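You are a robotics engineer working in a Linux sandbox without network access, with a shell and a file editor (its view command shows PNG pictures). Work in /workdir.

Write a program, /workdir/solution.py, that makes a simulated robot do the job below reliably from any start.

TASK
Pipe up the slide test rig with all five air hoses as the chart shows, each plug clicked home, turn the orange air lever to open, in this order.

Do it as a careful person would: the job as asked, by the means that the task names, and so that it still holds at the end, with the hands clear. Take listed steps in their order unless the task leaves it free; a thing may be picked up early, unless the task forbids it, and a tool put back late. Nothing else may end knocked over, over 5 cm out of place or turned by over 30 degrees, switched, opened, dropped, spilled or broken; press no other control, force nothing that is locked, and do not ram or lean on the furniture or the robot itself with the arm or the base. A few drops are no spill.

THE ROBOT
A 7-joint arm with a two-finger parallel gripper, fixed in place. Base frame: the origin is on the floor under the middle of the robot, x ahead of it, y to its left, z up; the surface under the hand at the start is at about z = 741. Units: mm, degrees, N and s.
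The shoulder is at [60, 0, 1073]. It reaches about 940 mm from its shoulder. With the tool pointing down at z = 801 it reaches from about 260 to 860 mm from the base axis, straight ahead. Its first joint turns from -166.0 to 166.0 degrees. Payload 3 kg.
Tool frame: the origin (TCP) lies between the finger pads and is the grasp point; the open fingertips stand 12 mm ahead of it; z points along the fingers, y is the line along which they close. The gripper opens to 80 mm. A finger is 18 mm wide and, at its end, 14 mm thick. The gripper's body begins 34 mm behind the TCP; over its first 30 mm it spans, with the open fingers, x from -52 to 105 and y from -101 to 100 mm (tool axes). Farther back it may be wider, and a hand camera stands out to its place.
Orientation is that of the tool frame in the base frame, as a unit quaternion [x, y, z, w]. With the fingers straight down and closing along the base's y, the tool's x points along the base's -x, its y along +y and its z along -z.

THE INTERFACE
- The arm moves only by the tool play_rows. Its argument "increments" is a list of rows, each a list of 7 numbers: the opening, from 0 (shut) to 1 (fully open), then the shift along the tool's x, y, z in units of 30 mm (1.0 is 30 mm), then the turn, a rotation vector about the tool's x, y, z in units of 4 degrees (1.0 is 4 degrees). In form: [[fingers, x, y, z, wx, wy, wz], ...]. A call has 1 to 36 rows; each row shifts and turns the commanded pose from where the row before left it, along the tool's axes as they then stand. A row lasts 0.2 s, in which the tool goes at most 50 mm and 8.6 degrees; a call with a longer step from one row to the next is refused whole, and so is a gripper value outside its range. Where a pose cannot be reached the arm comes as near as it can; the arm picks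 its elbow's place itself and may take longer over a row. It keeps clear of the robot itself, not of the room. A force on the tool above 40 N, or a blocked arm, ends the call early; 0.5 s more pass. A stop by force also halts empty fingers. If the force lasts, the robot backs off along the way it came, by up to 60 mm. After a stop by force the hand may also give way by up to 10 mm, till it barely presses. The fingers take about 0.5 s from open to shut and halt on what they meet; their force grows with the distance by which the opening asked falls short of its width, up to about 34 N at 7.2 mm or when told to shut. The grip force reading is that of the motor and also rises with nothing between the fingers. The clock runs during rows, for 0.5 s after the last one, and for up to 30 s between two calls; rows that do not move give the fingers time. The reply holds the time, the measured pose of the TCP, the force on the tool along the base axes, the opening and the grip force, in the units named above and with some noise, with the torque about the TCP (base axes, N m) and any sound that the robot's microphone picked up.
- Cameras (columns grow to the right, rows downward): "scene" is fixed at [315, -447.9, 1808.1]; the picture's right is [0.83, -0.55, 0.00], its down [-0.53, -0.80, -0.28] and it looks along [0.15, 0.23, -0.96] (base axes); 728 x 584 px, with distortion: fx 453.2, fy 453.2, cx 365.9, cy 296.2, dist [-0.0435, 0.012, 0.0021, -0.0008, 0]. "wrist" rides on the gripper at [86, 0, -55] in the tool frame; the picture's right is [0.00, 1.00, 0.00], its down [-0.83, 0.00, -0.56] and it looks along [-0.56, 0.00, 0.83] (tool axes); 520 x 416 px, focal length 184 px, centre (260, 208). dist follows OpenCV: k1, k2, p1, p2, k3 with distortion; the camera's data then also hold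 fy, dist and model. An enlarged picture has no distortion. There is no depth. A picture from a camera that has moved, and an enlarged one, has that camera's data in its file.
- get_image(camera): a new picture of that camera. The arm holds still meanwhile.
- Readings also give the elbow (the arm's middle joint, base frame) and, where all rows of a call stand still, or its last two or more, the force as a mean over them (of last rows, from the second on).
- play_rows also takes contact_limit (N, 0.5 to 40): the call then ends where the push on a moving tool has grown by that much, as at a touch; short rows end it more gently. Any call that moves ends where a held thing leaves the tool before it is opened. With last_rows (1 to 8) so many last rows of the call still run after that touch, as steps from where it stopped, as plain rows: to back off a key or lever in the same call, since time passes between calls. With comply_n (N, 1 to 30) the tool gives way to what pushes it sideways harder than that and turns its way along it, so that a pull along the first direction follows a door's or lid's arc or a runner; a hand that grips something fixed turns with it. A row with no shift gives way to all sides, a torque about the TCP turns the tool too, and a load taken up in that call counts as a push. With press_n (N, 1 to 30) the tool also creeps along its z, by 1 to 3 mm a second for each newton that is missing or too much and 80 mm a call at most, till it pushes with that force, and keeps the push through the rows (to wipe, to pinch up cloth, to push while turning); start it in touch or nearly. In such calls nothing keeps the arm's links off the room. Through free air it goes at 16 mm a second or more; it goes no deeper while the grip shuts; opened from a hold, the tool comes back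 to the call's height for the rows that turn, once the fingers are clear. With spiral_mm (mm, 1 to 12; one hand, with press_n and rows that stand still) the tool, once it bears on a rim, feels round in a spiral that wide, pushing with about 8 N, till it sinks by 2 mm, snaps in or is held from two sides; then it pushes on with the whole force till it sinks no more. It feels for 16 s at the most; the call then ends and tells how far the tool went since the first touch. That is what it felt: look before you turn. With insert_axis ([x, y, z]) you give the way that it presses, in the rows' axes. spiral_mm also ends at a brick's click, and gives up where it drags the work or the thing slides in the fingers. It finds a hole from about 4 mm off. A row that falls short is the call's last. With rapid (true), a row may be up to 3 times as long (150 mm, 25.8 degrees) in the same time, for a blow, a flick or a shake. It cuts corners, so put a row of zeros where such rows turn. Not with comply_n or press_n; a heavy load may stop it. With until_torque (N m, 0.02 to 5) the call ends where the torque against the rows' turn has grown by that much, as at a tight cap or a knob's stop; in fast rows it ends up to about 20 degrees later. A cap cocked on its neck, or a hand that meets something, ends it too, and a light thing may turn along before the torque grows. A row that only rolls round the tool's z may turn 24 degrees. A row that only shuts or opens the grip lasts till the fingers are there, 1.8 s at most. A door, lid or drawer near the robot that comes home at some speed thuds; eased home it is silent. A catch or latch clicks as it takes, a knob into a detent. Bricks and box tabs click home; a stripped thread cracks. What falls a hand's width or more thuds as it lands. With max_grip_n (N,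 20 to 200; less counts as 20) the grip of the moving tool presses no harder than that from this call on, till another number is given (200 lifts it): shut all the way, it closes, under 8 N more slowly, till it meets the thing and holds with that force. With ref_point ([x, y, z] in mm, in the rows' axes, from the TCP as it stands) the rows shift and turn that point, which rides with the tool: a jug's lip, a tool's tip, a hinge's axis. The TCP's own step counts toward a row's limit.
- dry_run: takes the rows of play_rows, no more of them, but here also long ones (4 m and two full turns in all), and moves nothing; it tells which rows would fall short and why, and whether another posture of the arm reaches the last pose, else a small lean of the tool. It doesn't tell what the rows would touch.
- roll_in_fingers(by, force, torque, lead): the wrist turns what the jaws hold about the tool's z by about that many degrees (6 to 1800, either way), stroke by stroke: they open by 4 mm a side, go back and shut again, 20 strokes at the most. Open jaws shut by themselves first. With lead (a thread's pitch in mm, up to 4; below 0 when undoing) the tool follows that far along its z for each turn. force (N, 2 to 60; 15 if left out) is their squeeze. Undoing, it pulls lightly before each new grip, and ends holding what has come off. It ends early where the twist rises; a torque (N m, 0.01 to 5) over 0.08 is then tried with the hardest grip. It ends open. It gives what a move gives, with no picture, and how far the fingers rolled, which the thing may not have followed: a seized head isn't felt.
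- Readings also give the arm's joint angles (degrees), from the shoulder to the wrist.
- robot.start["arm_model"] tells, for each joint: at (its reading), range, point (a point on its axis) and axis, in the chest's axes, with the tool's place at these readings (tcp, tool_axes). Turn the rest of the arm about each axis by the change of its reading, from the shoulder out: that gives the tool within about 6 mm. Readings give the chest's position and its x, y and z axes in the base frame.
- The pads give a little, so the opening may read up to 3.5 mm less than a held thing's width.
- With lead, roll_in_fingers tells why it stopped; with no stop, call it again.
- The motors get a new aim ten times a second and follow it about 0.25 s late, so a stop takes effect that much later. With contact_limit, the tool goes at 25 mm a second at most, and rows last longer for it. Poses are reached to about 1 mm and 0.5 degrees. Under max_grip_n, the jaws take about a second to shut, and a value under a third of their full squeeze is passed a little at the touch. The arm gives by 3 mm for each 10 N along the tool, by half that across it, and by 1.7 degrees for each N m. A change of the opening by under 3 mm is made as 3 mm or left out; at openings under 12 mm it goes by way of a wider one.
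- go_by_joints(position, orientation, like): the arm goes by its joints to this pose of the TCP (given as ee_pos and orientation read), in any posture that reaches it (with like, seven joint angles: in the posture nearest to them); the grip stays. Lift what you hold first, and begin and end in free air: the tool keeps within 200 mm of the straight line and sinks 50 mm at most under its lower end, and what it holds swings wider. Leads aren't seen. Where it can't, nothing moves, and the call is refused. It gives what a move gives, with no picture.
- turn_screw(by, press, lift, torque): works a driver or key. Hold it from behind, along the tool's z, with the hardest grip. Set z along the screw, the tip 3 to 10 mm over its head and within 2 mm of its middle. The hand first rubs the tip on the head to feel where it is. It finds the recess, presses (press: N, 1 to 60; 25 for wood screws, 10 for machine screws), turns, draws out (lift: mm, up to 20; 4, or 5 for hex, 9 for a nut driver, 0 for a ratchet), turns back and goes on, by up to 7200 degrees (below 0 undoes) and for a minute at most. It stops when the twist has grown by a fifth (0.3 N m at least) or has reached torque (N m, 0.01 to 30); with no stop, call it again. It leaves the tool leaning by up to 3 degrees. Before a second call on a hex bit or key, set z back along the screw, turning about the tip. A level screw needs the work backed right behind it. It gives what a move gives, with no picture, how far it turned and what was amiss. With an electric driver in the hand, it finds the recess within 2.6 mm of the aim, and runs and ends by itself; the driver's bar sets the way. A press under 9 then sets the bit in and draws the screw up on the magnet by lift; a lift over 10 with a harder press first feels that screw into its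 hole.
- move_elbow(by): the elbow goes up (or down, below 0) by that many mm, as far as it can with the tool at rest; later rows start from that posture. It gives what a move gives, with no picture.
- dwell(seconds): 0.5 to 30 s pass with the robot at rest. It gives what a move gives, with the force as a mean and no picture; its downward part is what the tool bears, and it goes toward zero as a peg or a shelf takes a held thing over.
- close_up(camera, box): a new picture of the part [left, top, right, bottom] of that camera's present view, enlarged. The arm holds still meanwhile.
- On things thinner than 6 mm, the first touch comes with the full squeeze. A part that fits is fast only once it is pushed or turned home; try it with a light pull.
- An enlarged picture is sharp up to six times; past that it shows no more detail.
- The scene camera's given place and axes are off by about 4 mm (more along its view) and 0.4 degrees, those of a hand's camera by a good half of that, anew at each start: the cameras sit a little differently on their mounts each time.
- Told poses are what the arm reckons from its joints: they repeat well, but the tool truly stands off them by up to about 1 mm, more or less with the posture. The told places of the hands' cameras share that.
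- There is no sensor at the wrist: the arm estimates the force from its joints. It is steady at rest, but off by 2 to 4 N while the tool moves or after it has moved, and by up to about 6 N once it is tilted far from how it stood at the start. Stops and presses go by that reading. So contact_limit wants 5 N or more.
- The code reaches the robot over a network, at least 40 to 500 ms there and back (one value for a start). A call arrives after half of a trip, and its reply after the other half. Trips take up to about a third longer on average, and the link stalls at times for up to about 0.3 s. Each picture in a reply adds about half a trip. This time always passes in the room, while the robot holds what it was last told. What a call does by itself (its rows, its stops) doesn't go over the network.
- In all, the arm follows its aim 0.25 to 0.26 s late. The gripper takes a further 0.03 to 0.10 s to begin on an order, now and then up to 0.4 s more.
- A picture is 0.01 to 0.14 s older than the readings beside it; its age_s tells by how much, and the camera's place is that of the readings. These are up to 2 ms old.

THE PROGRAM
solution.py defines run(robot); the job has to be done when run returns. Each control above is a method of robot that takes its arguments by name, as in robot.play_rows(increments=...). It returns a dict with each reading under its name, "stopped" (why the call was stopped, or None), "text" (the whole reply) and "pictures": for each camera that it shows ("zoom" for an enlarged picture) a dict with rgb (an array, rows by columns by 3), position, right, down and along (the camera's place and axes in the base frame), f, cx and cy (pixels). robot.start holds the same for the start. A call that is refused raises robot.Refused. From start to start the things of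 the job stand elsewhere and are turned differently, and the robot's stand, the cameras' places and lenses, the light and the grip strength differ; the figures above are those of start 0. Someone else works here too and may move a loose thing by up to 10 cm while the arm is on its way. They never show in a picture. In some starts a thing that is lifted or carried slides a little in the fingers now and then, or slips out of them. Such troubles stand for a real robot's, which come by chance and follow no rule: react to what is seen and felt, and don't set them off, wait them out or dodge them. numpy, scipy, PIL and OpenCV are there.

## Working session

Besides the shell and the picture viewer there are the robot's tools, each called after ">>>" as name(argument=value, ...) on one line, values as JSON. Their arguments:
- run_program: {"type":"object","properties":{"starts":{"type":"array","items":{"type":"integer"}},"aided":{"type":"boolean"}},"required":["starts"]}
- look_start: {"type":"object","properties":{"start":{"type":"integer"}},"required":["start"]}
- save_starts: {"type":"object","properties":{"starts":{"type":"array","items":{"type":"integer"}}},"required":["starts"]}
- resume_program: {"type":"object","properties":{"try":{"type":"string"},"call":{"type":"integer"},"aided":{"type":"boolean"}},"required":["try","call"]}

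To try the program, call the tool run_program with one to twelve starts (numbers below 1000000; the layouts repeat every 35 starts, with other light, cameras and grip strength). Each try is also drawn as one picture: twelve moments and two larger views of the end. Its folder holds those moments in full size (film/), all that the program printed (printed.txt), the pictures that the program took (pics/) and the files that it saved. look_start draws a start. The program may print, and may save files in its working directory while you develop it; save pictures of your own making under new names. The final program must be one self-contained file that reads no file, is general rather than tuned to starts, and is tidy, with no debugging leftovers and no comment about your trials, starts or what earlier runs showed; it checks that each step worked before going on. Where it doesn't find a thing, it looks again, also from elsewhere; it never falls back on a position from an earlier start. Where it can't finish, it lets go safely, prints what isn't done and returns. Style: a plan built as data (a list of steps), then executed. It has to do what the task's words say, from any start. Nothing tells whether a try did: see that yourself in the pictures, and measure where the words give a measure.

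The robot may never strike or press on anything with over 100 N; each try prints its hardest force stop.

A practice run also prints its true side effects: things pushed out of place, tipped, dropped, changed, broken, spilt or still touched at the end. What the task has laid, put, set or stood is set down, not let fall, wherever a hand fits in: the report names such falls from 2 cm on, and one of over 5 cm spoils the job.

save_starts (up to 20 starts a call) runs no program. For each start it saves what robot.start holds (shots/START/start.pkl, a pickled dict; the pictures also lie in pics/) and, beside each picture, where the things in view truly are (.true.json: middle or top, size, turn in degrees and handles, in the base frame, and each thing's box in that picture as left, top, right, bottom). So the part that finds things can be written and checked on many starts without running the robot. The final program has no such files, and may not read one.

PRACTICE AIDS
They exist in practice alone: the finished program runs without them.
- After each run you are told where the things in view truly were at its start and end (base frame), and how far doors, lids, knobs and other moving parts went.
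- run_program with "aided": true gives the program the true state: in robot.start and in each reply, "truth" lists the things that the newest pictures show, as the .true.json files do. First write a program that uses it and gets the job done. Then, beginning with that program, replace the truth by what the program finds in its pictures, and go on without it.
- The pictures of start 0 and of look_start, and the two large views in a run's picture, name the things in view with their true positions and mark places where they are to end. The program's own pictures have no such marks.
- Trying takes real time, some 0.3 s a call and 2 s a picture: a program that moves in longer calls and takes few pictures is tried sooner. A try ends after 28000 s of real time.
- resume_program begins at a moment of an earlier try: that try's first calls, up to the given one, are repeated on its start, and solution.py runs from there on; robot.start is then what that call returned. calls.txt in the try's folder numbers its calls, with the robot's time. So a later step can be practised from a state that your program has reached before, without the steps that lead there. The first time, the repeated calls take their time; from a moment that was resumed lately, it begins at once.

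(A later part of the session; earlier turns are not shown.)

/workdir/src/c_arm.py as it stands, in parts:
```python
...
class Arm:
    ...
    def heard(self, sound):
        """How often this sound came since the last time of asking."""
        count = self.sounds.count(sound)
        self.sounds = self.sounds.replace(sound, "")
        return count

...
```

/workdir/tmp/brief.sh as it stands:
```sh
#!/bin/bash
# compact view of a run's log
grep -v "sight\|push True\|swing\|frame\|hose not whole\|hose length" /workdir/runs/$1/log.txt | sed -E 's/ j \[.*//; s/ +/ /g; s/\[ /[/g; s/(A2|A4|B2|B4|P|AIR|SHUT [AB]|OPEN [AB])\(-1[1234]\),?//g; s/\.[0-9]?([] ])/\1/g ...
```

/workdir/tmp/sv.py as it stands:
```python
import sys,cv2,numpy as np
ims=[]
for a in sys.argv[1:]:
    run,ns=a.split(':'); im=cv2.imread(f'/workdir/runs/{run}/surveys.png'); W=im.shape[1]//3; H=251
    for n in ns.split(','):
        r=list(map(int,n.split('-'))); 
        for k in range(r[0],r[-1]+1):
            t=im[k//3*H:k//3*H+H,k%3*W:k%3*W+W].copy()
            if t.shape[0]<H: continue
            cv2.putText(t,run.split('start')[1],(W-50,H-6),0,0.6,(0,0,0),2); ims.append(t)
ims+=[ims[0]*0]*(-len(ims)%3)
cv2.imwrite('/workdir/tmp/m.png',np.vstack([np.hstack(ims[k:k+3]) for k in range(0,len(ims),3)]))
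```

```bash
cd /workdir && tmp/brief.sh 040_start65 150 | sed -E 's/survey ([0-9]+) b: y: r:/S\1 r:/' | sed -n 50,125p
```

```text
[279s c174] set down [-190 -308 760 -26 0 ]
[284s c176] play_rows  5:  changed by as much as was aske [] F [2.1, 1.4, 0]
[292s c184] survey 12 b:(-57 250 -91),(-115 -170 111),(-76 -153 111),(-103 252 -90) y:(-50 -230 49),(-182 163 -107),(-142 149 -108) r:(-265 -157 -80),
[292s c184] TUG yellow [array([-49.9, -230.5, 49 ])]
[301s c188] strand [-2 26] h 36
[308s c193] took cost 0 lag 0 [-126 -283 784 40 0 ] open 17 dz -3 w 2.8
[308s c193] set down [-181 -358 760 32 0 ]
[320s c202] survey 13 b:(-58 250 -91),(-116 -170 111),(-76 -153 113),(-103 252 -90) y:(-140 -275 85),(-142 149 -108),(-182 163 -107) r:(-266 -157 -80)
[320s c202] PLUG yellow B4 [-139 -274 84] cost 2 [-139 -276 757 54 12 ] lag 0 wind 85
[332s c208] took cost 0 lag 0 [-139 -273 757 71 12 ] open 26 dz 0 w 12.0
[349s c220] survey 14 b:(-57 250 -90),(-115 -170 112),(-103 252 -91) y:(-142 150 -108),(-182 163 -107) r:(-265 -157 -81),(-309 -162 -84)
[349s c220] PLUG yellow OPEN A [-141 149 -108 ] cost 0 [-139 156 756 -108 9 ] lag 0 wind -108
[364s c226] took cost 0 lag 0 [-139 155 756 -107 9 ] open 21 dz 1 w 11.6
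[382s c238] survey 15 b:(-115 -170 111),(-105 254 -91),(-57 250 -92) y:(-182 163 -108) r:(-266 -157 -80),(-310 -162 -83)
[382s c238] PLUG yellow A4 [-181 163 -108] cost 0 [-179 169 756 -108 5 ] lag 0 wind -108
[395s c244] took cost 0 lag 0 [-180 168 756 -107 5 ] open 21 dz 0 w 11.6
[412s c256] survey 16 b:(-108 250 -66),(-116 -170 112) y: r:(-266 -156 -81),(-310 -162 -83)
[412s c256] TUG blue [array([-63.4, -198.5, 123])]
[421s c260] strand [-0 -0] h 1
[428s c263] play_rows  10:  changed by as much as was ask [] F [1.9, 0.5, 0]
[430s c265] took cost 1 lag 0 [-79 -260 756 -45 25 ] open 26 dz 0 w 2.4
[430s c265] set down [-314 -345 760 -94 0 ]
[444s c274] survey 17 b:(-118 -201 49),(-108 250 -67),(-273 -254 68) y: r:(-309 -162 -83),(-265 -157 -81)
[444s c274] TUG blue [array([-117.6, -200.8, 48])]
[451s c278] strand [-0 0] h 1
[456s c281] play_rows  9:  changed by as much as was aske [] F [0.7, 1.0, 2]
[458s c283] took cost 0 lag 0 [-144 -229 754 37 0 ] open 17 dz 0 w 2.8
[458s c283] set down [-167 -269 760 45 0 ]
[471s c294] survey 18 b:(-139 -240 49),(-108 250 -67),(-273 -253 64) y: r:(-266 -156 -81),(-309 -162 -82)
[471s c294] PLUG blue B2 [-273 -253 63] cost 0 [-276 -259 757 63 12 ] lag 0 wind 64
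[483s c300] took cost 0 lag 0 [-275 -260 757 63 12 ] open 21 dz -0 w 11.6
[500s c312] survey 19 b:(-132 -241 -17),(-108 250 -67) y: r:(-266 -157 -82),(-310 -162 -83)
[500s c312] PLUG blue SHUT B [-131 -240 -17 ] cost 0 [-138 -238 757 -17 12 ] lag 0 wind -17
[511s c318] took cost 0 lag 0 [-138 -238 757 -14 12 ] open 21 dz 0 w 11.6
[526s c330] survey 20 b:(-108 249 -66) y: r:(-266 -157 -81),(-310 -162 -81)
[526s c330] TUG blue [array([-107.8, 249.5, -66 ]), array([-57.6, 264.4, -92 ])]
[535s c334] strand [0 0] h -2
[540s c337] play_rows  10:  changed by as much as was ask [] F [0.6, 2.2, 0]
[542s c339] took cost 0 lag 0 [-112 367 754 81 0 ] open 17 dz 0 w 2.4
[542s c339] set down [-266 494 760 114 0 ]
[556s c348] survey 21 b:(-130 394 -63),(-207 389 -59) y: r:(-266 -157 -81),(-310 -162 -83)
[556s c348] PLUG blue A2 [-207 389 -59] cost 0 [-210 395 757 -59 12 ] lag 0 wind -59
[567s c354] took cost 0 lag 0 [-210 393 757 -57 12 ] open 21 dz 0 w 11.6
[585s c366] survey 22 b:(-135 380 86) y: r:(-266 -157 -81),(-310 -162 -83)
[585s c366] PLUG blue SHUT A [-134 379 85] cost 0 [-135 372 757 85 12 ] lag 0 wind 86
[597s c372] took cost 0 lag 0 [-134 373 757 85 12 ] open 21 dz 0 w 11.6
[614s c384] S23 r:(-265 -156 -82),(-310 -162 -83)
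[614s c384] PLUG red AIR [-265 -156 -81] cost 0 [-266 -150 757 -66 20 ] lag 0 wind -82
[626s c390] took cost 0 lag 0 [-266 -151 757 -66 20 ] open 26 dz 1 w 12.0
[644s c402] S24 r:
[644s c402] PLUG red P [-367 369 -143 ] cost 2 [-362 372 755 22 0 ] lag -180 wind -143
[649s c404] !! connect red P AIR: the red plug is not where it was expected
[653s c407] S25 r:
[653s c407] PLUG red P [-366 368 -139 ] cost 2 [-361 372 755 26 0 ] lag -180 wind -139
[657s c409] !! connect red P AIR: the red plug is not where it was expected
[661s c412] S26 r:
[661s c412] TUG red [array([-365 , 362.3, -131])]
[668s c416] strand [2 -5] h 7
[673s c419] play_rows  9:  changed by as much as was aske [] F [0.7, 1.7, 1]
[675s c421] took cost 0 lag 0 [-309 384 756 -12 0 ] open 17 dz -0 w 2.8
[675s c421] set down [-237 260 760 -95 0 ]
[685s c428] !! A hose hangs on a finger; laying it off.
[685s c428] shed -1 [-237 260 828 -95 -0]
[701s c438] S27 r:
[701s c438] PLUG red P [-364 278 -141] cost 3 [-359 281 758 203 23 ] lag 0 wind -141
[705s c440] !! connect red P AIR: the red plug is not where it was expected
[708s c443] S28 r:
[708s c443] TUG red [array([-341.5, 247.7, -81 ])]
[716s c447] strand [4 -8] h 10
[723s c452] took cost 0 lag 0 [-302 297 759 -3 0 ] open 17 dz -1 w 2.8
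[723s c452] set down [-232 436 760 -18 0 ]
[736s c463] S29 r:
[736s c463] PLUG red P [-353 379 -101] cost 1 [-352 383 755 -71 0 ] lag 0 wind -101
[741s c465] !! connect red P AIR: the red plug is not where it was expected
[744s c468] S30 r:
[744s c468] PLUG red P [-366 399 -141] cost 2 [-362 402 755 23 0 ] lag -180 wind -141
```

```bash
cd /workdir && python3 tmp/sv.py 040_start65:16,17,20,21,23,24,27,29,67
```

```text
(no output)
```

View /workdir/tmp/m.png

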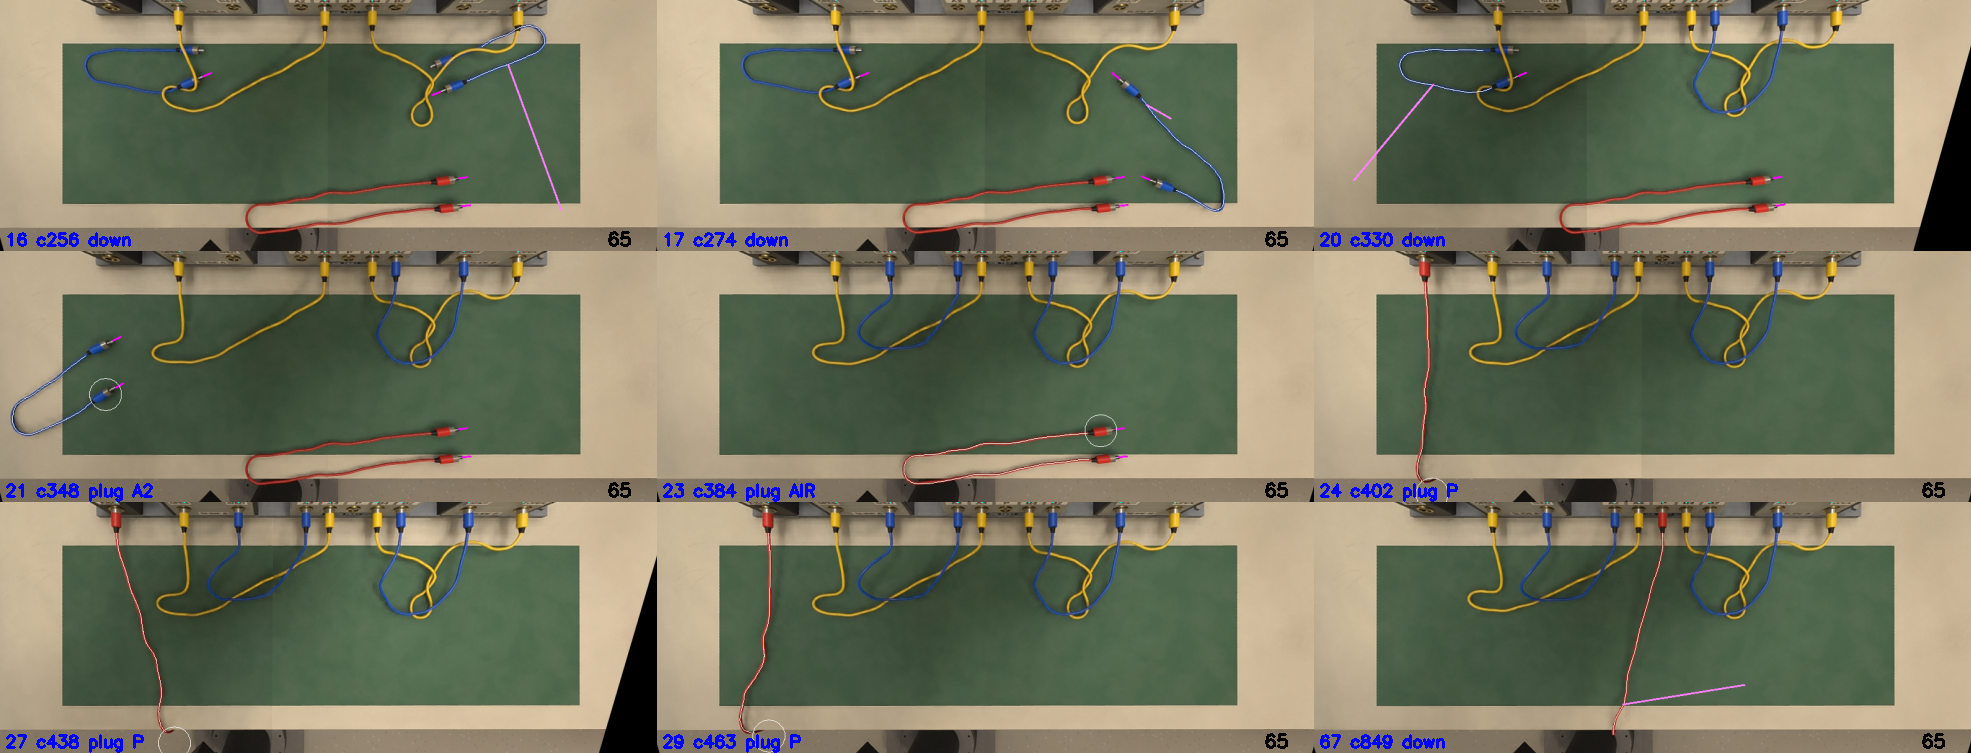

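```bash
cd /workdir && tmp/brief.sh 040_start94 130 | grep -v "play_rows.*changed by\|strand\|took\|set down" | sed -E 's/survey ([0-9]+)/S\1/; s/array//g; s/connect //' | head -130
```

```text
[22s c17] S0 b:(-85 -38 95),(-99 189 -117),(-59 169 -117),(-40 -34 92) y:(-120 37 -90),(-76 38 -90),(-168 10 71),(-209 25 70
[22s c17] TUG yellow [([-208.9, 25.3, 69]), ([-167.9, 10.1, 70])]
[50s c35] S1 b:(-85 -38 95),(-60 169 -116),(-99 190 -117),(-40 -34 92) y:(-237 -173 98),(-198 -222 85),(-120 38 -90),(-76 38
[50s c35] PLUG yellow OPEN B [-198 -222 84] cost 1 [-198 -226 757 84 12 ] lag 0 wind 85
[81s c54] S2 b:(-99 189 -118),(-85 -38 94),(-60 169 -116),(-41 -34 93) y:(-237 -172 98),(-77 37 -90),(-120 38 -90) r:(-216 -
[81s c54] PLUG yellow B4 [-237 -171 97] cost 3 [-236 -177 757 45 12 ] lag 0 wind 98
[96s c62] LAY READY
[107s c71] S3 b:(-85 -38 94),(-60 169 -116),(-99 190 -117),(-41 -34 92) y:(-77 38 -90),(-120 38 -91),(-115 -89 -26) r:(-208 
[107s c71] PLUG yellow B4 [-115 -88 -25] cost 0 [-121 -85 757 -25 12 ] lag 0 wind -26
[133s c89] S4 b:(-84 -38 93),(-59 169 -116),(-98 189 -116),(-40 -32 94) y:(-120 37 -90),(-77 38 -90) r:(-209 -156 -114),(-30
[133s c89] PLUG yellow OPEN A [-76 37 -89] cost 3 [-76 40 757 -37 12 ] lag 0 wind -90
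[160s c107] S5 b:(-112 193 -123),(-85 -37 97),(-57 168 -119) y:(-127 37 -84) r:(-209 -155 -114),(-301 -123 -112)
[160s c107] PLUG yellow A4 [-127 36 -83] cost 0 [-128 43 757 -83 12 ] lag 0 wind -84
[187s c125] S6 b:(-85 -38 92),(-59 168 -120) y: r:(-210 -156 -114),(-301 -124 -112)
[187s c125] TUG blue [([-84.8, -37.5, 92]), ([-40.2, -37.2, 92])]
[216s c143] S7 b:(-43 -235 33),(-162 -264 64),(-59 168 -121) y: r:(-210 -156 -115),(-301 -124 -113)
[216s c143] TUG blue [([-43.5, -235.3, 32])]
[244s c163] S8 b:(-171 -245 -50),(-73 -206 -45),(-59 168 -120) y: r:(-301 -124 -113),(-209 -154 -118)
[244s c163] TUG blue [([-171.1, -244.6, -50])]
[270s c183] S9 b:(-178 -242 -68),(-124 -19 -88),(-59 169 -121) y: r:(-192 -156 -104),(-301 -124 -113)
[270s c183] PLUG blue B2 [-123 -19 -88] cost 0 [-123 -12 757 -88 12 ] lag 0 wind -88
[297s c201] S10 b:(-180 -242 -62),(-58 169 -119) y: r:(-194 -156 -104),(-301 -124 -112)
[297s c201] TUG blue [([-179.5, -242.1, -61])]
[314s c211] play_rows None ['heard: pop'] F [-1.0, -0.6, 0]
[327s c223] still home? OPEN B 1 False
[327s c223] S11 b:(-233 -103 -89),(-59 169 -121) y:(-93 -150 -113) r:(-196 -155 -102),(-304 -123 -110)
[327s c223] PLUG blue SHUT B [-233 -103 -89] cost 0 [-233 -96 756 -89 9 ] lag 0 wind -89
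[357s c242] S12 b:(-59 169 -120) y:(-91 -151 -103) r:(-195 -155 -101),(-304 -123 -109)
[357s c242] PLUG yellow OPEN B [-91 -151 -103] cost 3 [-89 -144 757 46 12 ] lag -180 wind -103
[386s c260] S13 b:(-59 169 -121) y:(-120 -252 -50) r:(-195 -156 -102),(-304 -123 -109)
[386s c260] PLUG yellow OPEN B [-119 -251 -49] cost 0 [-124 -246 757 -49 12 ] lag 0 wind -50
[412s c278] S14 b:(-59 168 -119) y: r:(-304 -122 -110),(-186 -161 -96)
[412s c278] TUG blue [([-97.2, 193.2, -111])]
[446s c297] S15 b:(-127 345 -68),(-197 346 -78) y: r:(-304 -123 -110),(-186 -161 -97)
[446s c297] PLUG blue SHUT A [-127 345 -67] cost 0 [-129 351 757 -67 12 ] lag 0 wind -68
[473s c315] S16 b:(-216 347 -152) y: r:(-304 -123 -109),(-186 -161 -96)
[473s c315] PLUG blue A2 [-215 347 -152] cost 2 [-209 350 755 27 0 ] lag -180 wind -152
[506s c333] S17 b:(-197 275 -9) y: r:(-304 -123 -109),(-186 -161 -97)
[506s c333] PLUG blue A2 [-197 274 -8] cost 0 [-204 275 757 -8 12 ] lag 0 wind -9
[531s c351] S18 b: y: r:(-304 -123 -110),(-186 -161 -97)
[531s c351] PLUG red P [-303 -122 -109] cost 0 [-301 -116 756 -109 9 ] lag 0 wind -110
[563s c370] S19 b: y: r:(-185 -161 -97)
[563s c370] TUG red [([-185.3, -161.1, -96])]
[582s c380] play_rows None ['heard: pop'] F [-0.3, -0.3, -0]
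[594s c392] still home? OPEN B 1 False
[594s c392] S20 b: y:(-115 -110 -110) r:(-219 -62 -51)
[594s c392] TUG red [([-218.9, -61.9, -51])]
[602s c396] !! red P AIR: there is no room for the jaws
[605s c399] S21 b: y:(-115 -110 -111) r:(-219 -62 -51)
[605s c399] PLUG red AIR [-219 -61 -51 ] cost 1 [-223 -57 757 -36 20 ] lag 0 wind -51
[620s c406] play_rows None ['heard: pop'] F [-2.0, -1.4, -0]
[622s c408] push False -5:[-9 -0 -16 1]
[627s c411] push False -5:[-9 -0 -15 1]
[629s c412] LAY READY
[646s c425] still home? B4 1 False
[646s c425] S22 b: y:(-120 172 -111),(-134 181 -127) r:(-84 359 -10)
[646s c425] TUG red [([-84.3, 358.6, -10])]
[673s c445] S23 b: y:(-132 181 -117),(-117 171 -99) r:(-192 346 55)
[673s c445] TUG red [([-191.8, 345.7, 55 ])]
[698s c463] S24 b: y:(-117 171 -94),(-133 179 -113) r:(-241 269 93)
[698s c463] PLUG red AIR [-241 268 93] cost 15 [-241 267 757 123 20 ] lag 0 wind 93
[718s c471] LAY READY
[732s c481] S25 b: y:(-133 174 -96),(-117 168 -83) r:(-98 352 -3)
[732s c481] PLUG red AIR [-98 351 -2] cost 0 [-105 352 757 -2 20 ] lag 0 wind -3
[758s c499] S26 b: y:(-132 175 -95),(-115 168 -85) r:
[758s c499] TUG yellow [([-131.7, 174.6, -95]), ([-115.4, 167.7, -85])]
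[767s c503] !! red P AIR: the hand cannot get there
[770s c506] S27 b: y:(-132 174 -95),(-115 168 -85) r:
[770s c506] TUG yellow [([-131.6, 174.4, -94]), ([-115.5, 167.9, -84])]
[778s c510] !! red P AIR: there is no room for the jaws
[781s c513] S28 b: y:(-132 173 -96),(-115 166 -86) r:
[781s c513] TUG yellow [([-131.5, 173.4, -96]), ([-115.5, 166.2, -85])]
[793s c521] !! red P AIR: a finger came down on something
[796s c524] TIP HAND
[811s c530] S29 b: y:(-132 175 -93),(-116 169 -85) r:
[811s c530] TUG yellow [([-115.9, 169.2, -85]), ([-131.8, 175.1, -93])]
[819s c534] !! red P AIR: there is no room for the jaws
[822s c537] S30 b: y:(-132 175 -96),(-115 168 -84) r:
[822s c537] TUG yellow [([-131.5, 174.5, -95]), ([-115.2, 168 , -83])]
[830s c541] !! red P AIR: there is no room for the jaws
[833s c544] S31 b: y:(-132 174 -96),(-115 168 -85) r:
[833s c544] TUG yellow [([-131.5, 174.4, -95]), ([-115.4, 167.8, -84])]
[841s c548] !! red P AIR: there is no room for the jaws
[844s c551] S32 b: y:(-132 174 -95),(-116 168 -84) r:
[844s c551] TUG yellow [([-131.7, 174.3, -95]), ([-115.6, 167.8, -84 ])]
[852s c555] !! red P AIR: there is no room for the jaws
[855s c558] S33 b: y:(-132 174 -96),(-116 168 -83) r:
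[855s c558] TUG yellow [([-131.8, 174.2, -95]), ([-115.5, 167.6, -82])]
[863s c562] !! red P AIR: there is no room for the jaws
[866s c565] S34 b: y:(-131 174 -97),(-116 167 -85) r:
[866s c565] TUG yellow [([-131.5, 173.9, -96]), ([-115.6, 166.8, -85 ])]
[878s c573] !! red P AIR: a finger came down on something
[882s c578] TIP HAND
[896s c584] S35 b: y:(-132 175 -93) r:
[896s c584] PLUG yellow B4 [-59 200 -46] cost 21 [-64 206 757 -16 12 ] lag 0 wind -47
[902s c586] !! red P AIR: the yellow plug is not where it was expected
[904s c589] S36 b: y:(-132 175 -95),(-115 168 -85) r:
[904s c589] TUG yellow [([-131.6, 174.8, -94]), ([-115.5, 168.2, -85 ])]
[912s c593] !! red P AIR: there is no room for the jaws
[916s c596] S37 b: y:(-132 175 -95),(-116 168 -85) r:
[916s c596] TUG yellow [([-131.8, 174.5, -95]), ([-115.8, 167.9, -84])]
[928s c604] !! red P AIR: a finger came down on something
[934s c610] S38 b: y:(-132 174 -95),(-116 168 -84) r:
[934s c610] TUG yellow [([-131.6, 174.3, -95]), ([-115.5, 167.7, -83])]
[942s c614] !! red P AIR: there is no room for the jaws
[945s c617] S39 b: y:(-132 174 -96),(-116 168 -83) r:
[945s c617] TUG yellow [([-131.8, 174.4, -95]), ([-115.8, 167.8, -83])]
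[953s c621] !! red P AIR: there is no room for the jaws
[956s c624] S40 b: y:(-132 174 -97),(-116 167 -86) r:
[956s c624] TUG yellow [([-131.6, 173.8, -96]), ([-115.6, 166.6, -86 ])]
[969s c632] !! red P AIR: a finger came down on something
[973s c637] TIP HAND
[986s c643] S41 b: y:(-123 171 -136) r:
[986s c643] TUG yellow [([-122.7, 170.6, -136]), ([-23.9, 273 , -7])]
[995s c647] !! red P AIR: there is no room for the jaws
[997s c650] S42 b: y:(-132 174 -96),(-116 168 -83) r:
[997s c650] TUG yellow [([-131.9, 174.4, -95]), ([-115.7, 167.8, -83])]
[1012s c658] !! red P AIR: a finger came down on something
[1019s c666] S43 b: y:(-132 174 -95),(-116 168 -86) r:
[1019s c666] TUG yellow [([-131.8, 174.5, -95]), ([-115.9, 167.6, -85])]
[1026s c670] !! red P AIR: the hand cannot get there
[1029s c673] S44 b: y:(-116 168 -85),(-132 174 -96) r:
[1029s c673] TUG yellow [([-116 , 168 , -84]), ([-132 , 174.4, -95])]
[1039s c677] !! red P AIR: there is no room for the jaws
[1042s c680] S45 b: y:(-116 168 -84),(-132 174 -95) r:
[1042s c680] TUG yellow [([-115.7, 168 , -83]), ([-131.7, 174.5, -94])]
[1050s c684] !! red P AIR: there is no room for the jaws
[1052s c687] S46 b: y:(-131 173 -96),(-116 167 -83) r:
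[1052s c687] TUG yellow [([-131.4, 173.3, -95]), ([-115.8, 166.9, -83])]
[1065s c695] !! red P AIR: a finger came down on something
```

```bash
cd /workdir && python3 tmp/sv.py 040_start94:0-4,6-15,19-23,26
```

```text
(no output)
```

View /workdir/tmp/m.png

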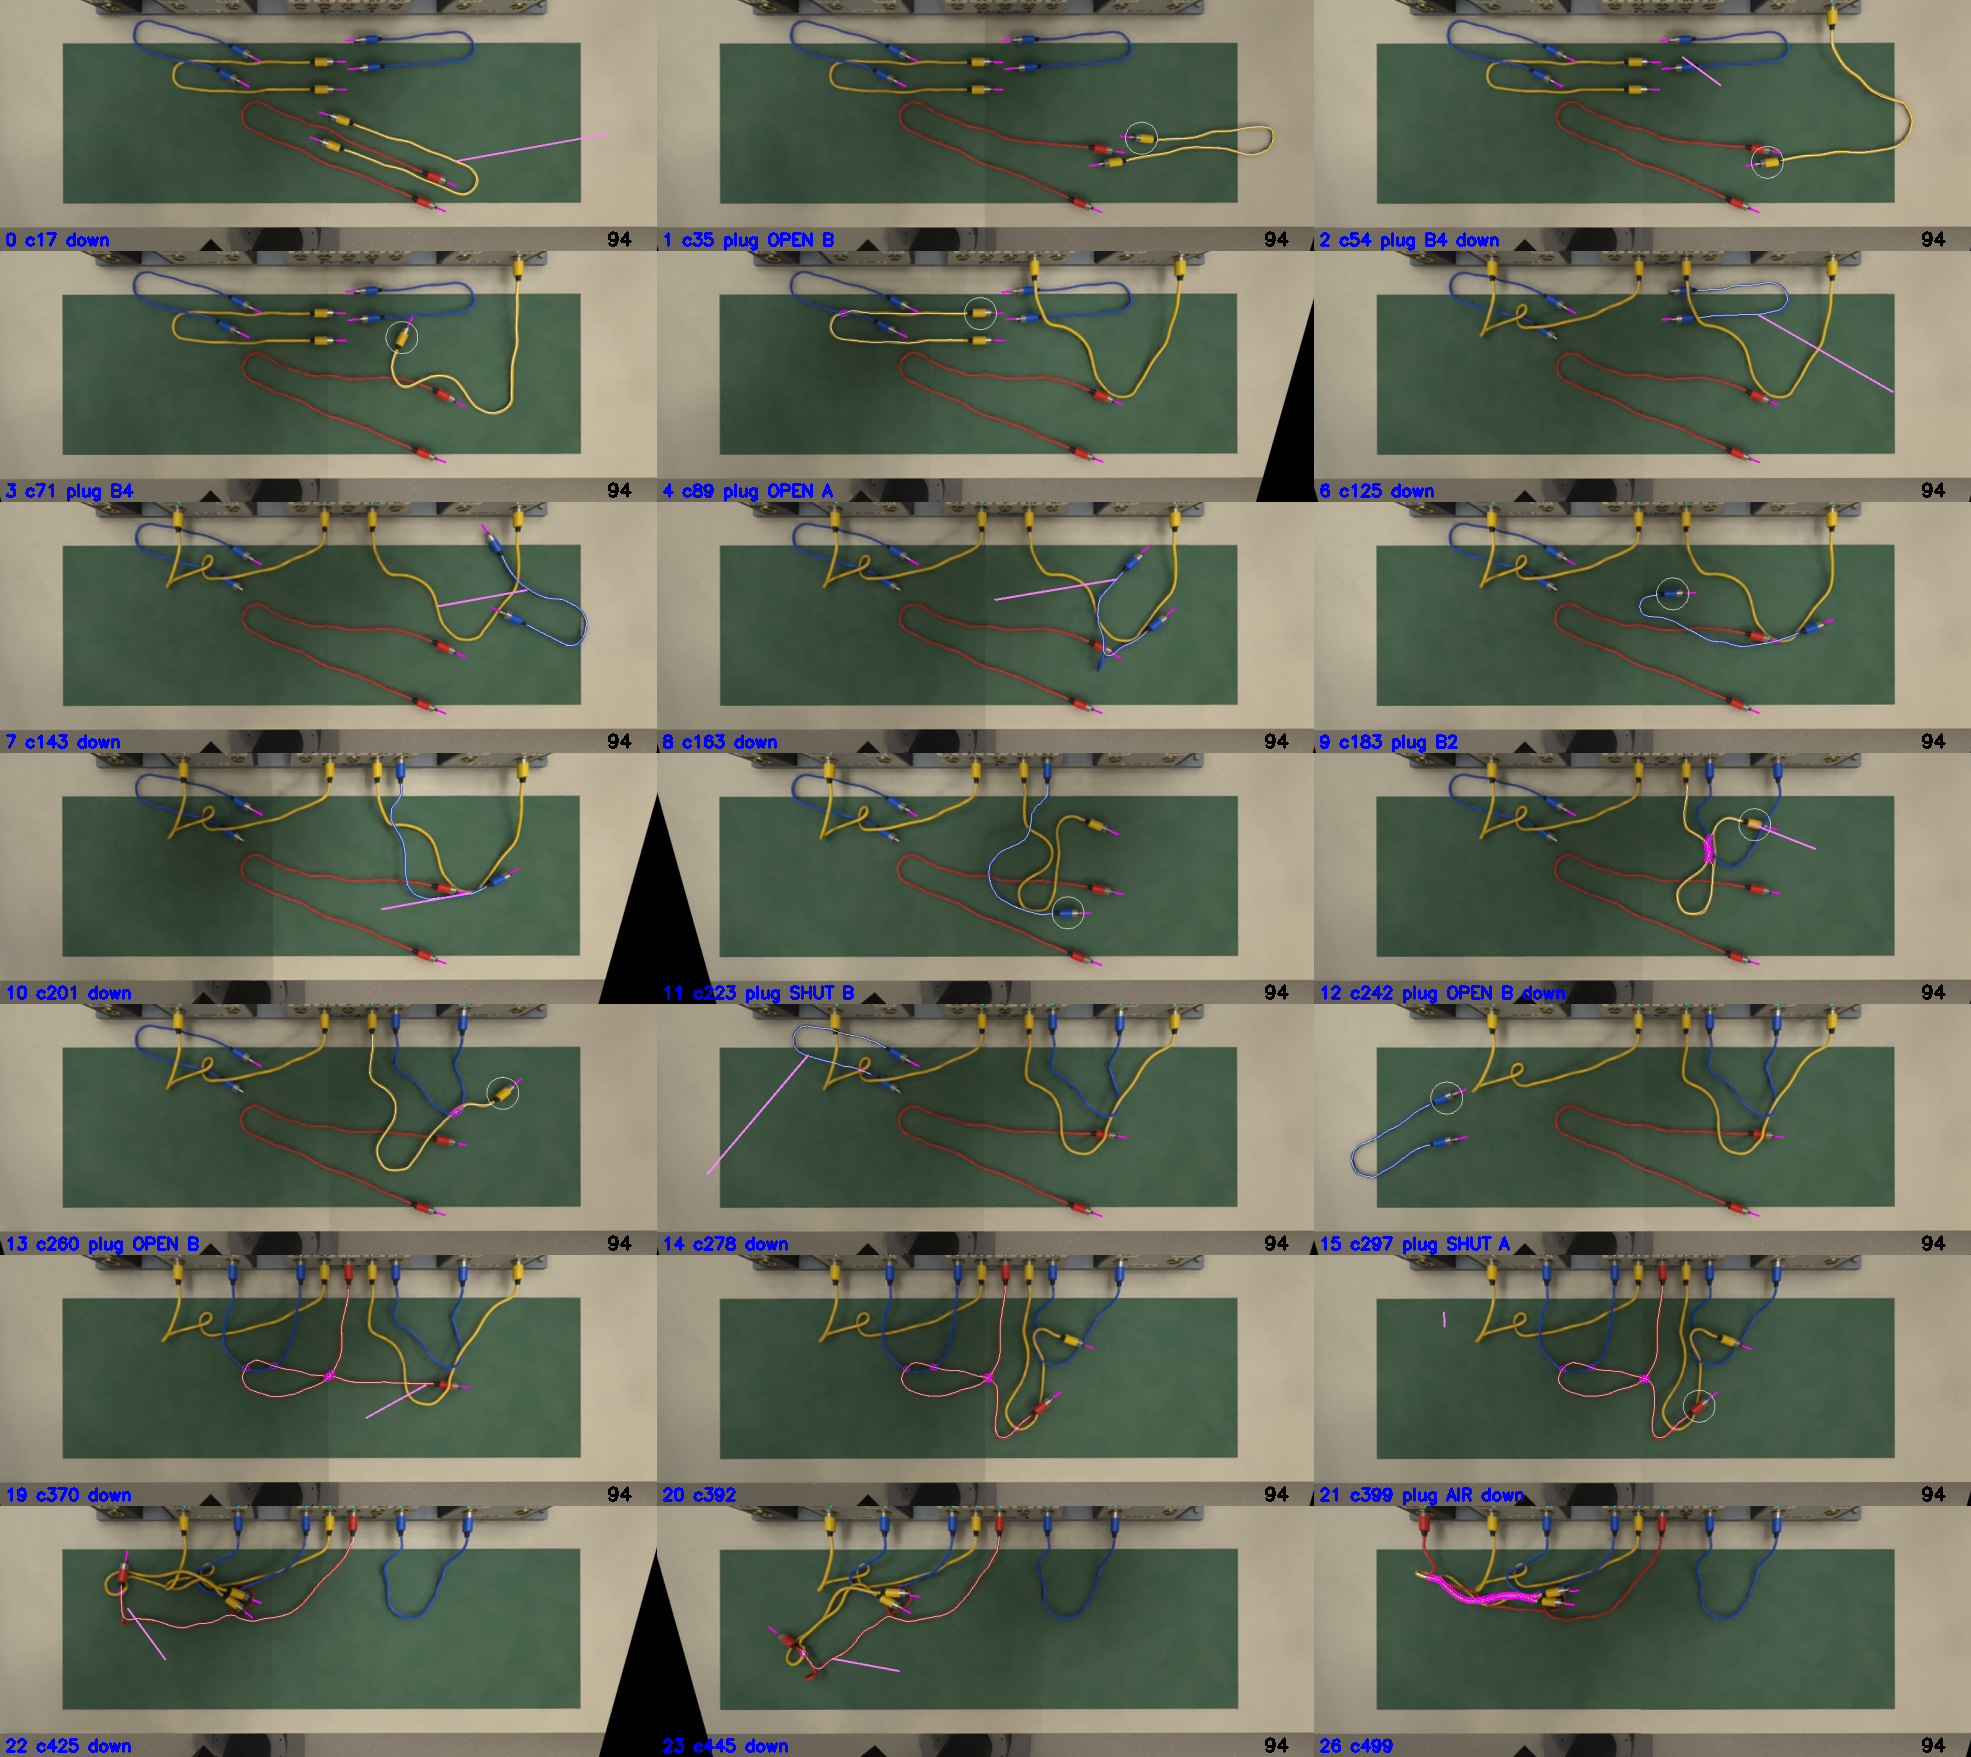

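```bash
cd /workdir && for d in runs/0{24,25,26,27,28,29,30,31,32,33,34,39,40}_start*; do f=$d/log.txt; [ -f $f ] || continue; n=$(grep -c "heard.*pop" $f); if [ $n -gt 0 ]; then echo "== $d pops $n $(tail -2 $f | head -1 | cut -c1-50)"; awk '/TUG|PLUG/{a=$0} /took/{t=$0} /heard.*pop/{print "   " substr(a,1,70) " | " substr(t,index(t,"took"),62) " | " substr($0,1,14)}' $f; fi; done
```

```text
== runs/024_start12 pops 1 [730s c391] !! All five hoses are plugged in and t
   [191s c99] TUG yellow [array([-110.4,  -98.5,  -39.7])] | took cost 2.7 [ -83.9 -123.1  754.2  -28.7    0. ] open 37 dz  | [232s c119]   
== runs/024_start15 pops 1 [808s c556] !! All five hoses are plugged in and t
   [343s c246] TUG yellow [array([-28.6, -17.2,  -6. ]), array([ -54. , - | took cost 0.7 [-186.1 -203.   754.2  -26.5    0. ] open 17 dz  | [360s c254]   
== runs/024_start16 pops 1 [652s c420] !! All five hoses are plugged in and t
   [553s c358] TUG yellow [array([-64.6, -44.7,  51.3])] | took cost 0.1 [-109.2  -94.2  754.2   43.8    0. ] open 17 dz  | [569s c366]   
== runs/024_start17 pops 2 [1690s c962] !! Stopped: the yellow hose could not
   [635s c355] TUG yellow [array([-22.7,  27.7, -18.9])] | took cost 0.1 [-93.   60.1 754.2 -37.2   0. ] open 17 dz 0.8 w | [654s c363]   
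   [673s c377] TUG yellow [array([ -0.4, 270.2,   0. ])] | took cost 0.1 [-93.   60.1 754.2 -37.2   0. ] open 17 dz 0.8 w | [689s c384]   
== runs/024_start18 pops 1 [571s c376] !! All five hoses are plugged in and t
   [224s c152] TUG blue [array([-134.2, -147.4, -130. ])] | took cost 10.8 [-104.3  -99.4  756.    29.6   14. ] open 26 dz | [246s c160]   
== runs/024_start19 pops 1 [902s c513] !! All five hoses are plugged in and t
   [290s c165] TUG blue [array([-122.9, -134.8,   93. ])] | took cost 0.4 [-122.1 -169.7  754.2  -89.5    0. ] open 17 dz  | [335s c192]   
== runs/024_start7 pops 1 [660s c426] !! All five hoses are plugged in and t
   [297s c191] TUG blue [array([-163.5, -149.2,   80.6])] | took cost 0.3 [-109.5 -131.6  754.2   68.4    0. ] open 17 dz  | [324s c205]   
== runs/026_start19 pops 1 [339s c22] survey 0 b:B2(-13)?,(-123 -15 89),(-80 
    |  | [327s c12]    
== runs/032_start18 pops 1 [773s c572] !! All five hoses are plugged in and t
   [243s c175] TUG blue [array([-154.1, -207.8,   -3.5])] | took cost 2.4 lag 0 [-190.2 -198.6  757.7  -50.2    0. ] open  | [260s c185]   
== runs/032_start29 pops 1 [844s c584] !! All five hoses are plugged in and t
   [482s c343] TUG blue [array([-109.8,   23.4, -133.7])] | took cost 15.7 lag 0 [-60.2  38.  762.2   5.6   0. ] open 67 d | [500s c353]   
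== runs/033_start19 pops 1 [711s c416] !! All five hoses are plugged in and t
   [584s c342] PLUG red AIR [-117.3    0.4   23.6] cost 1.0 [-121.4   -1. | took cost 1.0 lag 0 [-120.7   -1.7  757.9   -6.6   20. ] open  | [600s c349]   
== runs/039_start59 pops 2 [770s c521] !! All five hoses are plugged in and t
   [106s c75] TUG yellow [array([-47.2,  25.3, -98.4])] | took cost 0.7 lag 0 [-74.3 100.4 754.2   2.6   0. ] open 26 dz | [126s c85]    
   [495s c337] PLUG blue B2 [-87.2  44.8  51.5] cost 0.3 [-90.7  40.3 757 | took cost 0.2 lag 0 [-90.1  41.8 757.1  36.6  12. ] open 26 dz | [509s c344]   
== runs/040_start65 pops 2 [1390s c867] !! Not done: connect red P AIR; check
   [142s c94] PLUG yellow OPEN B [-141.6  -74.6  -11.5] cost 1.0 [-147.3  | took cost 4.4 lag 0 [-149.2  -74.6  757.1   13.8   12. ] open  | [157s c101]   
   [1255s c781] TUG red [array([-342.1,  375.2,  -83.7])] | took cost 0.0 lag 0 [-293.9  422.4  768.2   -6.7    0. ] open  | [1283s c798]  
== runs/040_start69 pops 1 [795s c443] !! Not done: connect yellow B4 OPEN B;
   [591s c324] TUG yellow [array([-360.8, -148.5,  124. ])] | took cost 0.1 lag 0 [-295.  -175.5  759.2    2.     0. ] open  | [616s c341]   
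== runs/040_start94 pops 5 [1446s c930] !! Not done: connect red P AIR; check
   [297s c201] TUG blue [array([-179.5, -242.1,  -61.7])] | took cost 3.3 lag 0 [-202.  -199.1  754.7  -94.     0. ] open  | [314s c211]   
   [563s c370] TUG red [array([-185.3, -161.1,  -96.5])] | took cost 0.4 lag 0 [-184.3 -127.   754.2  -90.3    0. ] open  | [582s c380]   
   [605s c399] PLUG red AIR [-219.3  -61.8  -51. ] cost 1.2 [-223.   -57. | took cost 1.4 lag 0 [-221.7  -56.7  757.9  -38.8   20. ] open  | [620s c406]   
   [1082s c706] TUG yellow [array([-132.1,  175.4,  -94.8]), array([-23.5 | took cost 4.4 lag 0 [-68.4 252.8 786.5  28.2  14. ] open 37 dz | [1103s c716]  
   [1271s c813] TUG yellow [array([-131.6,  174.1,  -95.3]), array([-115. | took cost 17.6 lag 0 [-126.1  294.8  756.2   37.9    0. ] open | [1291s c823]  
```

```bash
cd /workdir && cat tmp/pc.py; grep -n "took\|pop\|PLUG\|TUG" runs/040_start94/log.txt | sed -n '21,24p;37,46p' | cut -c1-150
```

```text
exec(open('/workdir/tmp/rl.py').read())
# usage: run:call,call ... shows the newest picture at or before each call
ims=[]
for a in sys.argv[1:]:
    run,ns=a.split(':'); start,log=load(run)
    for n in ns.split(','):
        k=int(n)-1
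        while not log[k][2]['pictures']: k-=1
        im=cv2.resize(pic(log[k][2])['rgb'],(455,364),interpolation=cv2.INTER_AREA); cv2.putText(im,f'{run.split("start")[1]} c{k+1}',(5,20),0,0.6,(255,0,255),2); ims.append(im)
save(ims,4)
70:[297s c201] TUG blue [array([-179.5, -242.1,  -61.7])]
73:[312s c210]   took cost 3.3 lag 0 [-202.  -199.1  754.7  -94.     0. ] open 26 dz 0.6 w 3.3 j [ -2.  34.   5. 124.  -8.  22.  58.]
75:[314s c211]     play_rows None ['heard: pop'] F [-1.0, -0.6, 0.3]
79:[327s c223] PLUG blue SHUT B [-233.3 -103.4  -89.2] cost 0.2 [-233.4  -96.4  756.8  -89.2    9. ] lag 0 wind -89
119:[516s c339]   took cost 0.0 lag 0 [-203.   274.9  757.1  -10.    12. ] open 21 dz -0.5 w 11.7 j [ 77.  28. -25. 147. -59.  -9.  80.]
124:[531s c351] PLUG red P [-303.6 -122.8 -109.8] cost 0.2 [-301.3 -116.2  756.8 -109.8    9. ] lag 0 wind -110
125:[543s c357]   took cost 0.2 lag 0 [-302.  -116.4  756.8 -110.8    9. ] open 21 dz -0.2 w 11.7 j [  7.  24.  -7. 147. -41.   8. 106.]
131:[563s c370] TUG red [array([-185.3, -161.1,  -96.5])]
134:[578s c379]   took cost 0.4 lag 0 [-184.3 -127.   754.2  -90.3    0. ] open 17 dz 0.7 w 2.8 j [ 25.  32. -12. 130.  19.  20.  43.]
136:[582s c380]     play_rows None ['heard: pop'] F [-0.3, -0.3, -0.3]
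140:[594s c392] TUG red [array([-218.9,  -61.9,  -51.5])]
145:[605s c399] PLUG red AIR [-219.3  -61.8  -51. ] cost 1.2 [-223.   -57.3  757.9  -36.    20. ] lag 0 wind -51
146:[615s c405]   took cost 1.4 lag 0 [-221.7  -56.7  757.9  -38.8   20. ] open 26 dz 0.1 w 12.0 j [ 30.  30. -14. 152.  -7. -21.  20.]
147:[620s c406]     play_rows None ['heard: pop'] F [-2.0, -1.4, -0.6]
```

```bash
cd /workdir && cat tmp/res.py; ls tmp/*.py | head -60; sed -n 208,212p runs/040_start94/calls.txt | cut -c1-150; python3 tmp/pc.py 040_start94:203,205,372,374,401,407,409,503
```

```text
# usage: res.py snippet.py run... ; builds a dev solution that resumes with the frames of those runs
exec(open('/workdir/tmp/rl.py').read())
known=[]
for run_ in sys.argv[2:]:
    start,log=load(run_); T=text(run_)
    m=re.search(r'frame \[(.*?)\] (\S+) mount \[(.*?)\]',T)
    w=start['pictures']['wrist']
    known.append(dict(frame=[*map(float,m[1].split()),float(m[2])],mount=[*map(float,m[3].split())],arm_model=start['arm_model'],chest=start['chest position'],wrist={k:w[k] for k in('f','cx','cy')},
        at={round(r['time'],1):(kw['increments'][-1][0]*80) for n,kw,r in log if n=='play_rows'},places=[r['ee_pos'] for n,kw,r in log if n=='play_rows']))
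src=build()+open('/workdir/src/z_dev.py').read()+f'''
_KNOWN={known!r}
def _run(robot):
    s=dict(robot.start); k=min(_KNOWN,key=lambda k:length(np.array(k['places'])-s['ee_pos']).min())
    s.update({{'arm_model':k['arm_model'],'chest position':k['chest'],'pictures':{{'wrist':{{**k['wrist'],'rgb':np.zeros((416,520,3))}}}}}}); robot.start=s
    f=Fitter(robot); x,y,z,yaw=k['frame']; f.arm.frame=Frame(x,y,yaw,z); f.arm.mount=np.array(k['mount']); f.arm.aim=f.arm.pose
    f.arm.opening=list(k['at'].values())[length(np.array(k['places'])-s['ee_pos']).argmin()] if s['grip_width']<14 else s['grip_width']
    _ST['echo']=True
    snippet(f)
'''+open(sys.argv[1]).read()
open('/workdir/solution.py','w').write(src)
tmp/a.py
tmp/adv.py
tmp/adv0.py
tmp/ch.py
tmp/collect.py
tmp/d1.py
tmp/dec.py
tmp/dev.py
tmp/e.py
tmp/e1.py
tmp/geo.py
tmp/hang.py
tmp/hk.py
tmp/hk2.py
tmp/hk3.py
tmp/hk4.py
tmp/hk5.py
tmp/kin.py
tmp/lay.py
tmp/lay2.py
tmp/lib0.py
tmp/lib1.py
tmp/mont.py
tmp/pc.py
tmp/res.py
tmp/rl.py
tmp/sed.py
tmp/sheet.py
tmp/sn1.py
tmp/sn2.py
tmp/sv.py
tmp/t1.py
tmp/t2.py
tmp/t3.py
tmp/t4.py
tmp/t5.py
tmp/t6.py
tmp/tr.py
tmp/wind.py
208 309.9 s play_rows
209 310.7 s play_rows
210 311.8 s play_rows
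211 314.5 s play_rows
212 316.4 s play_rows
```

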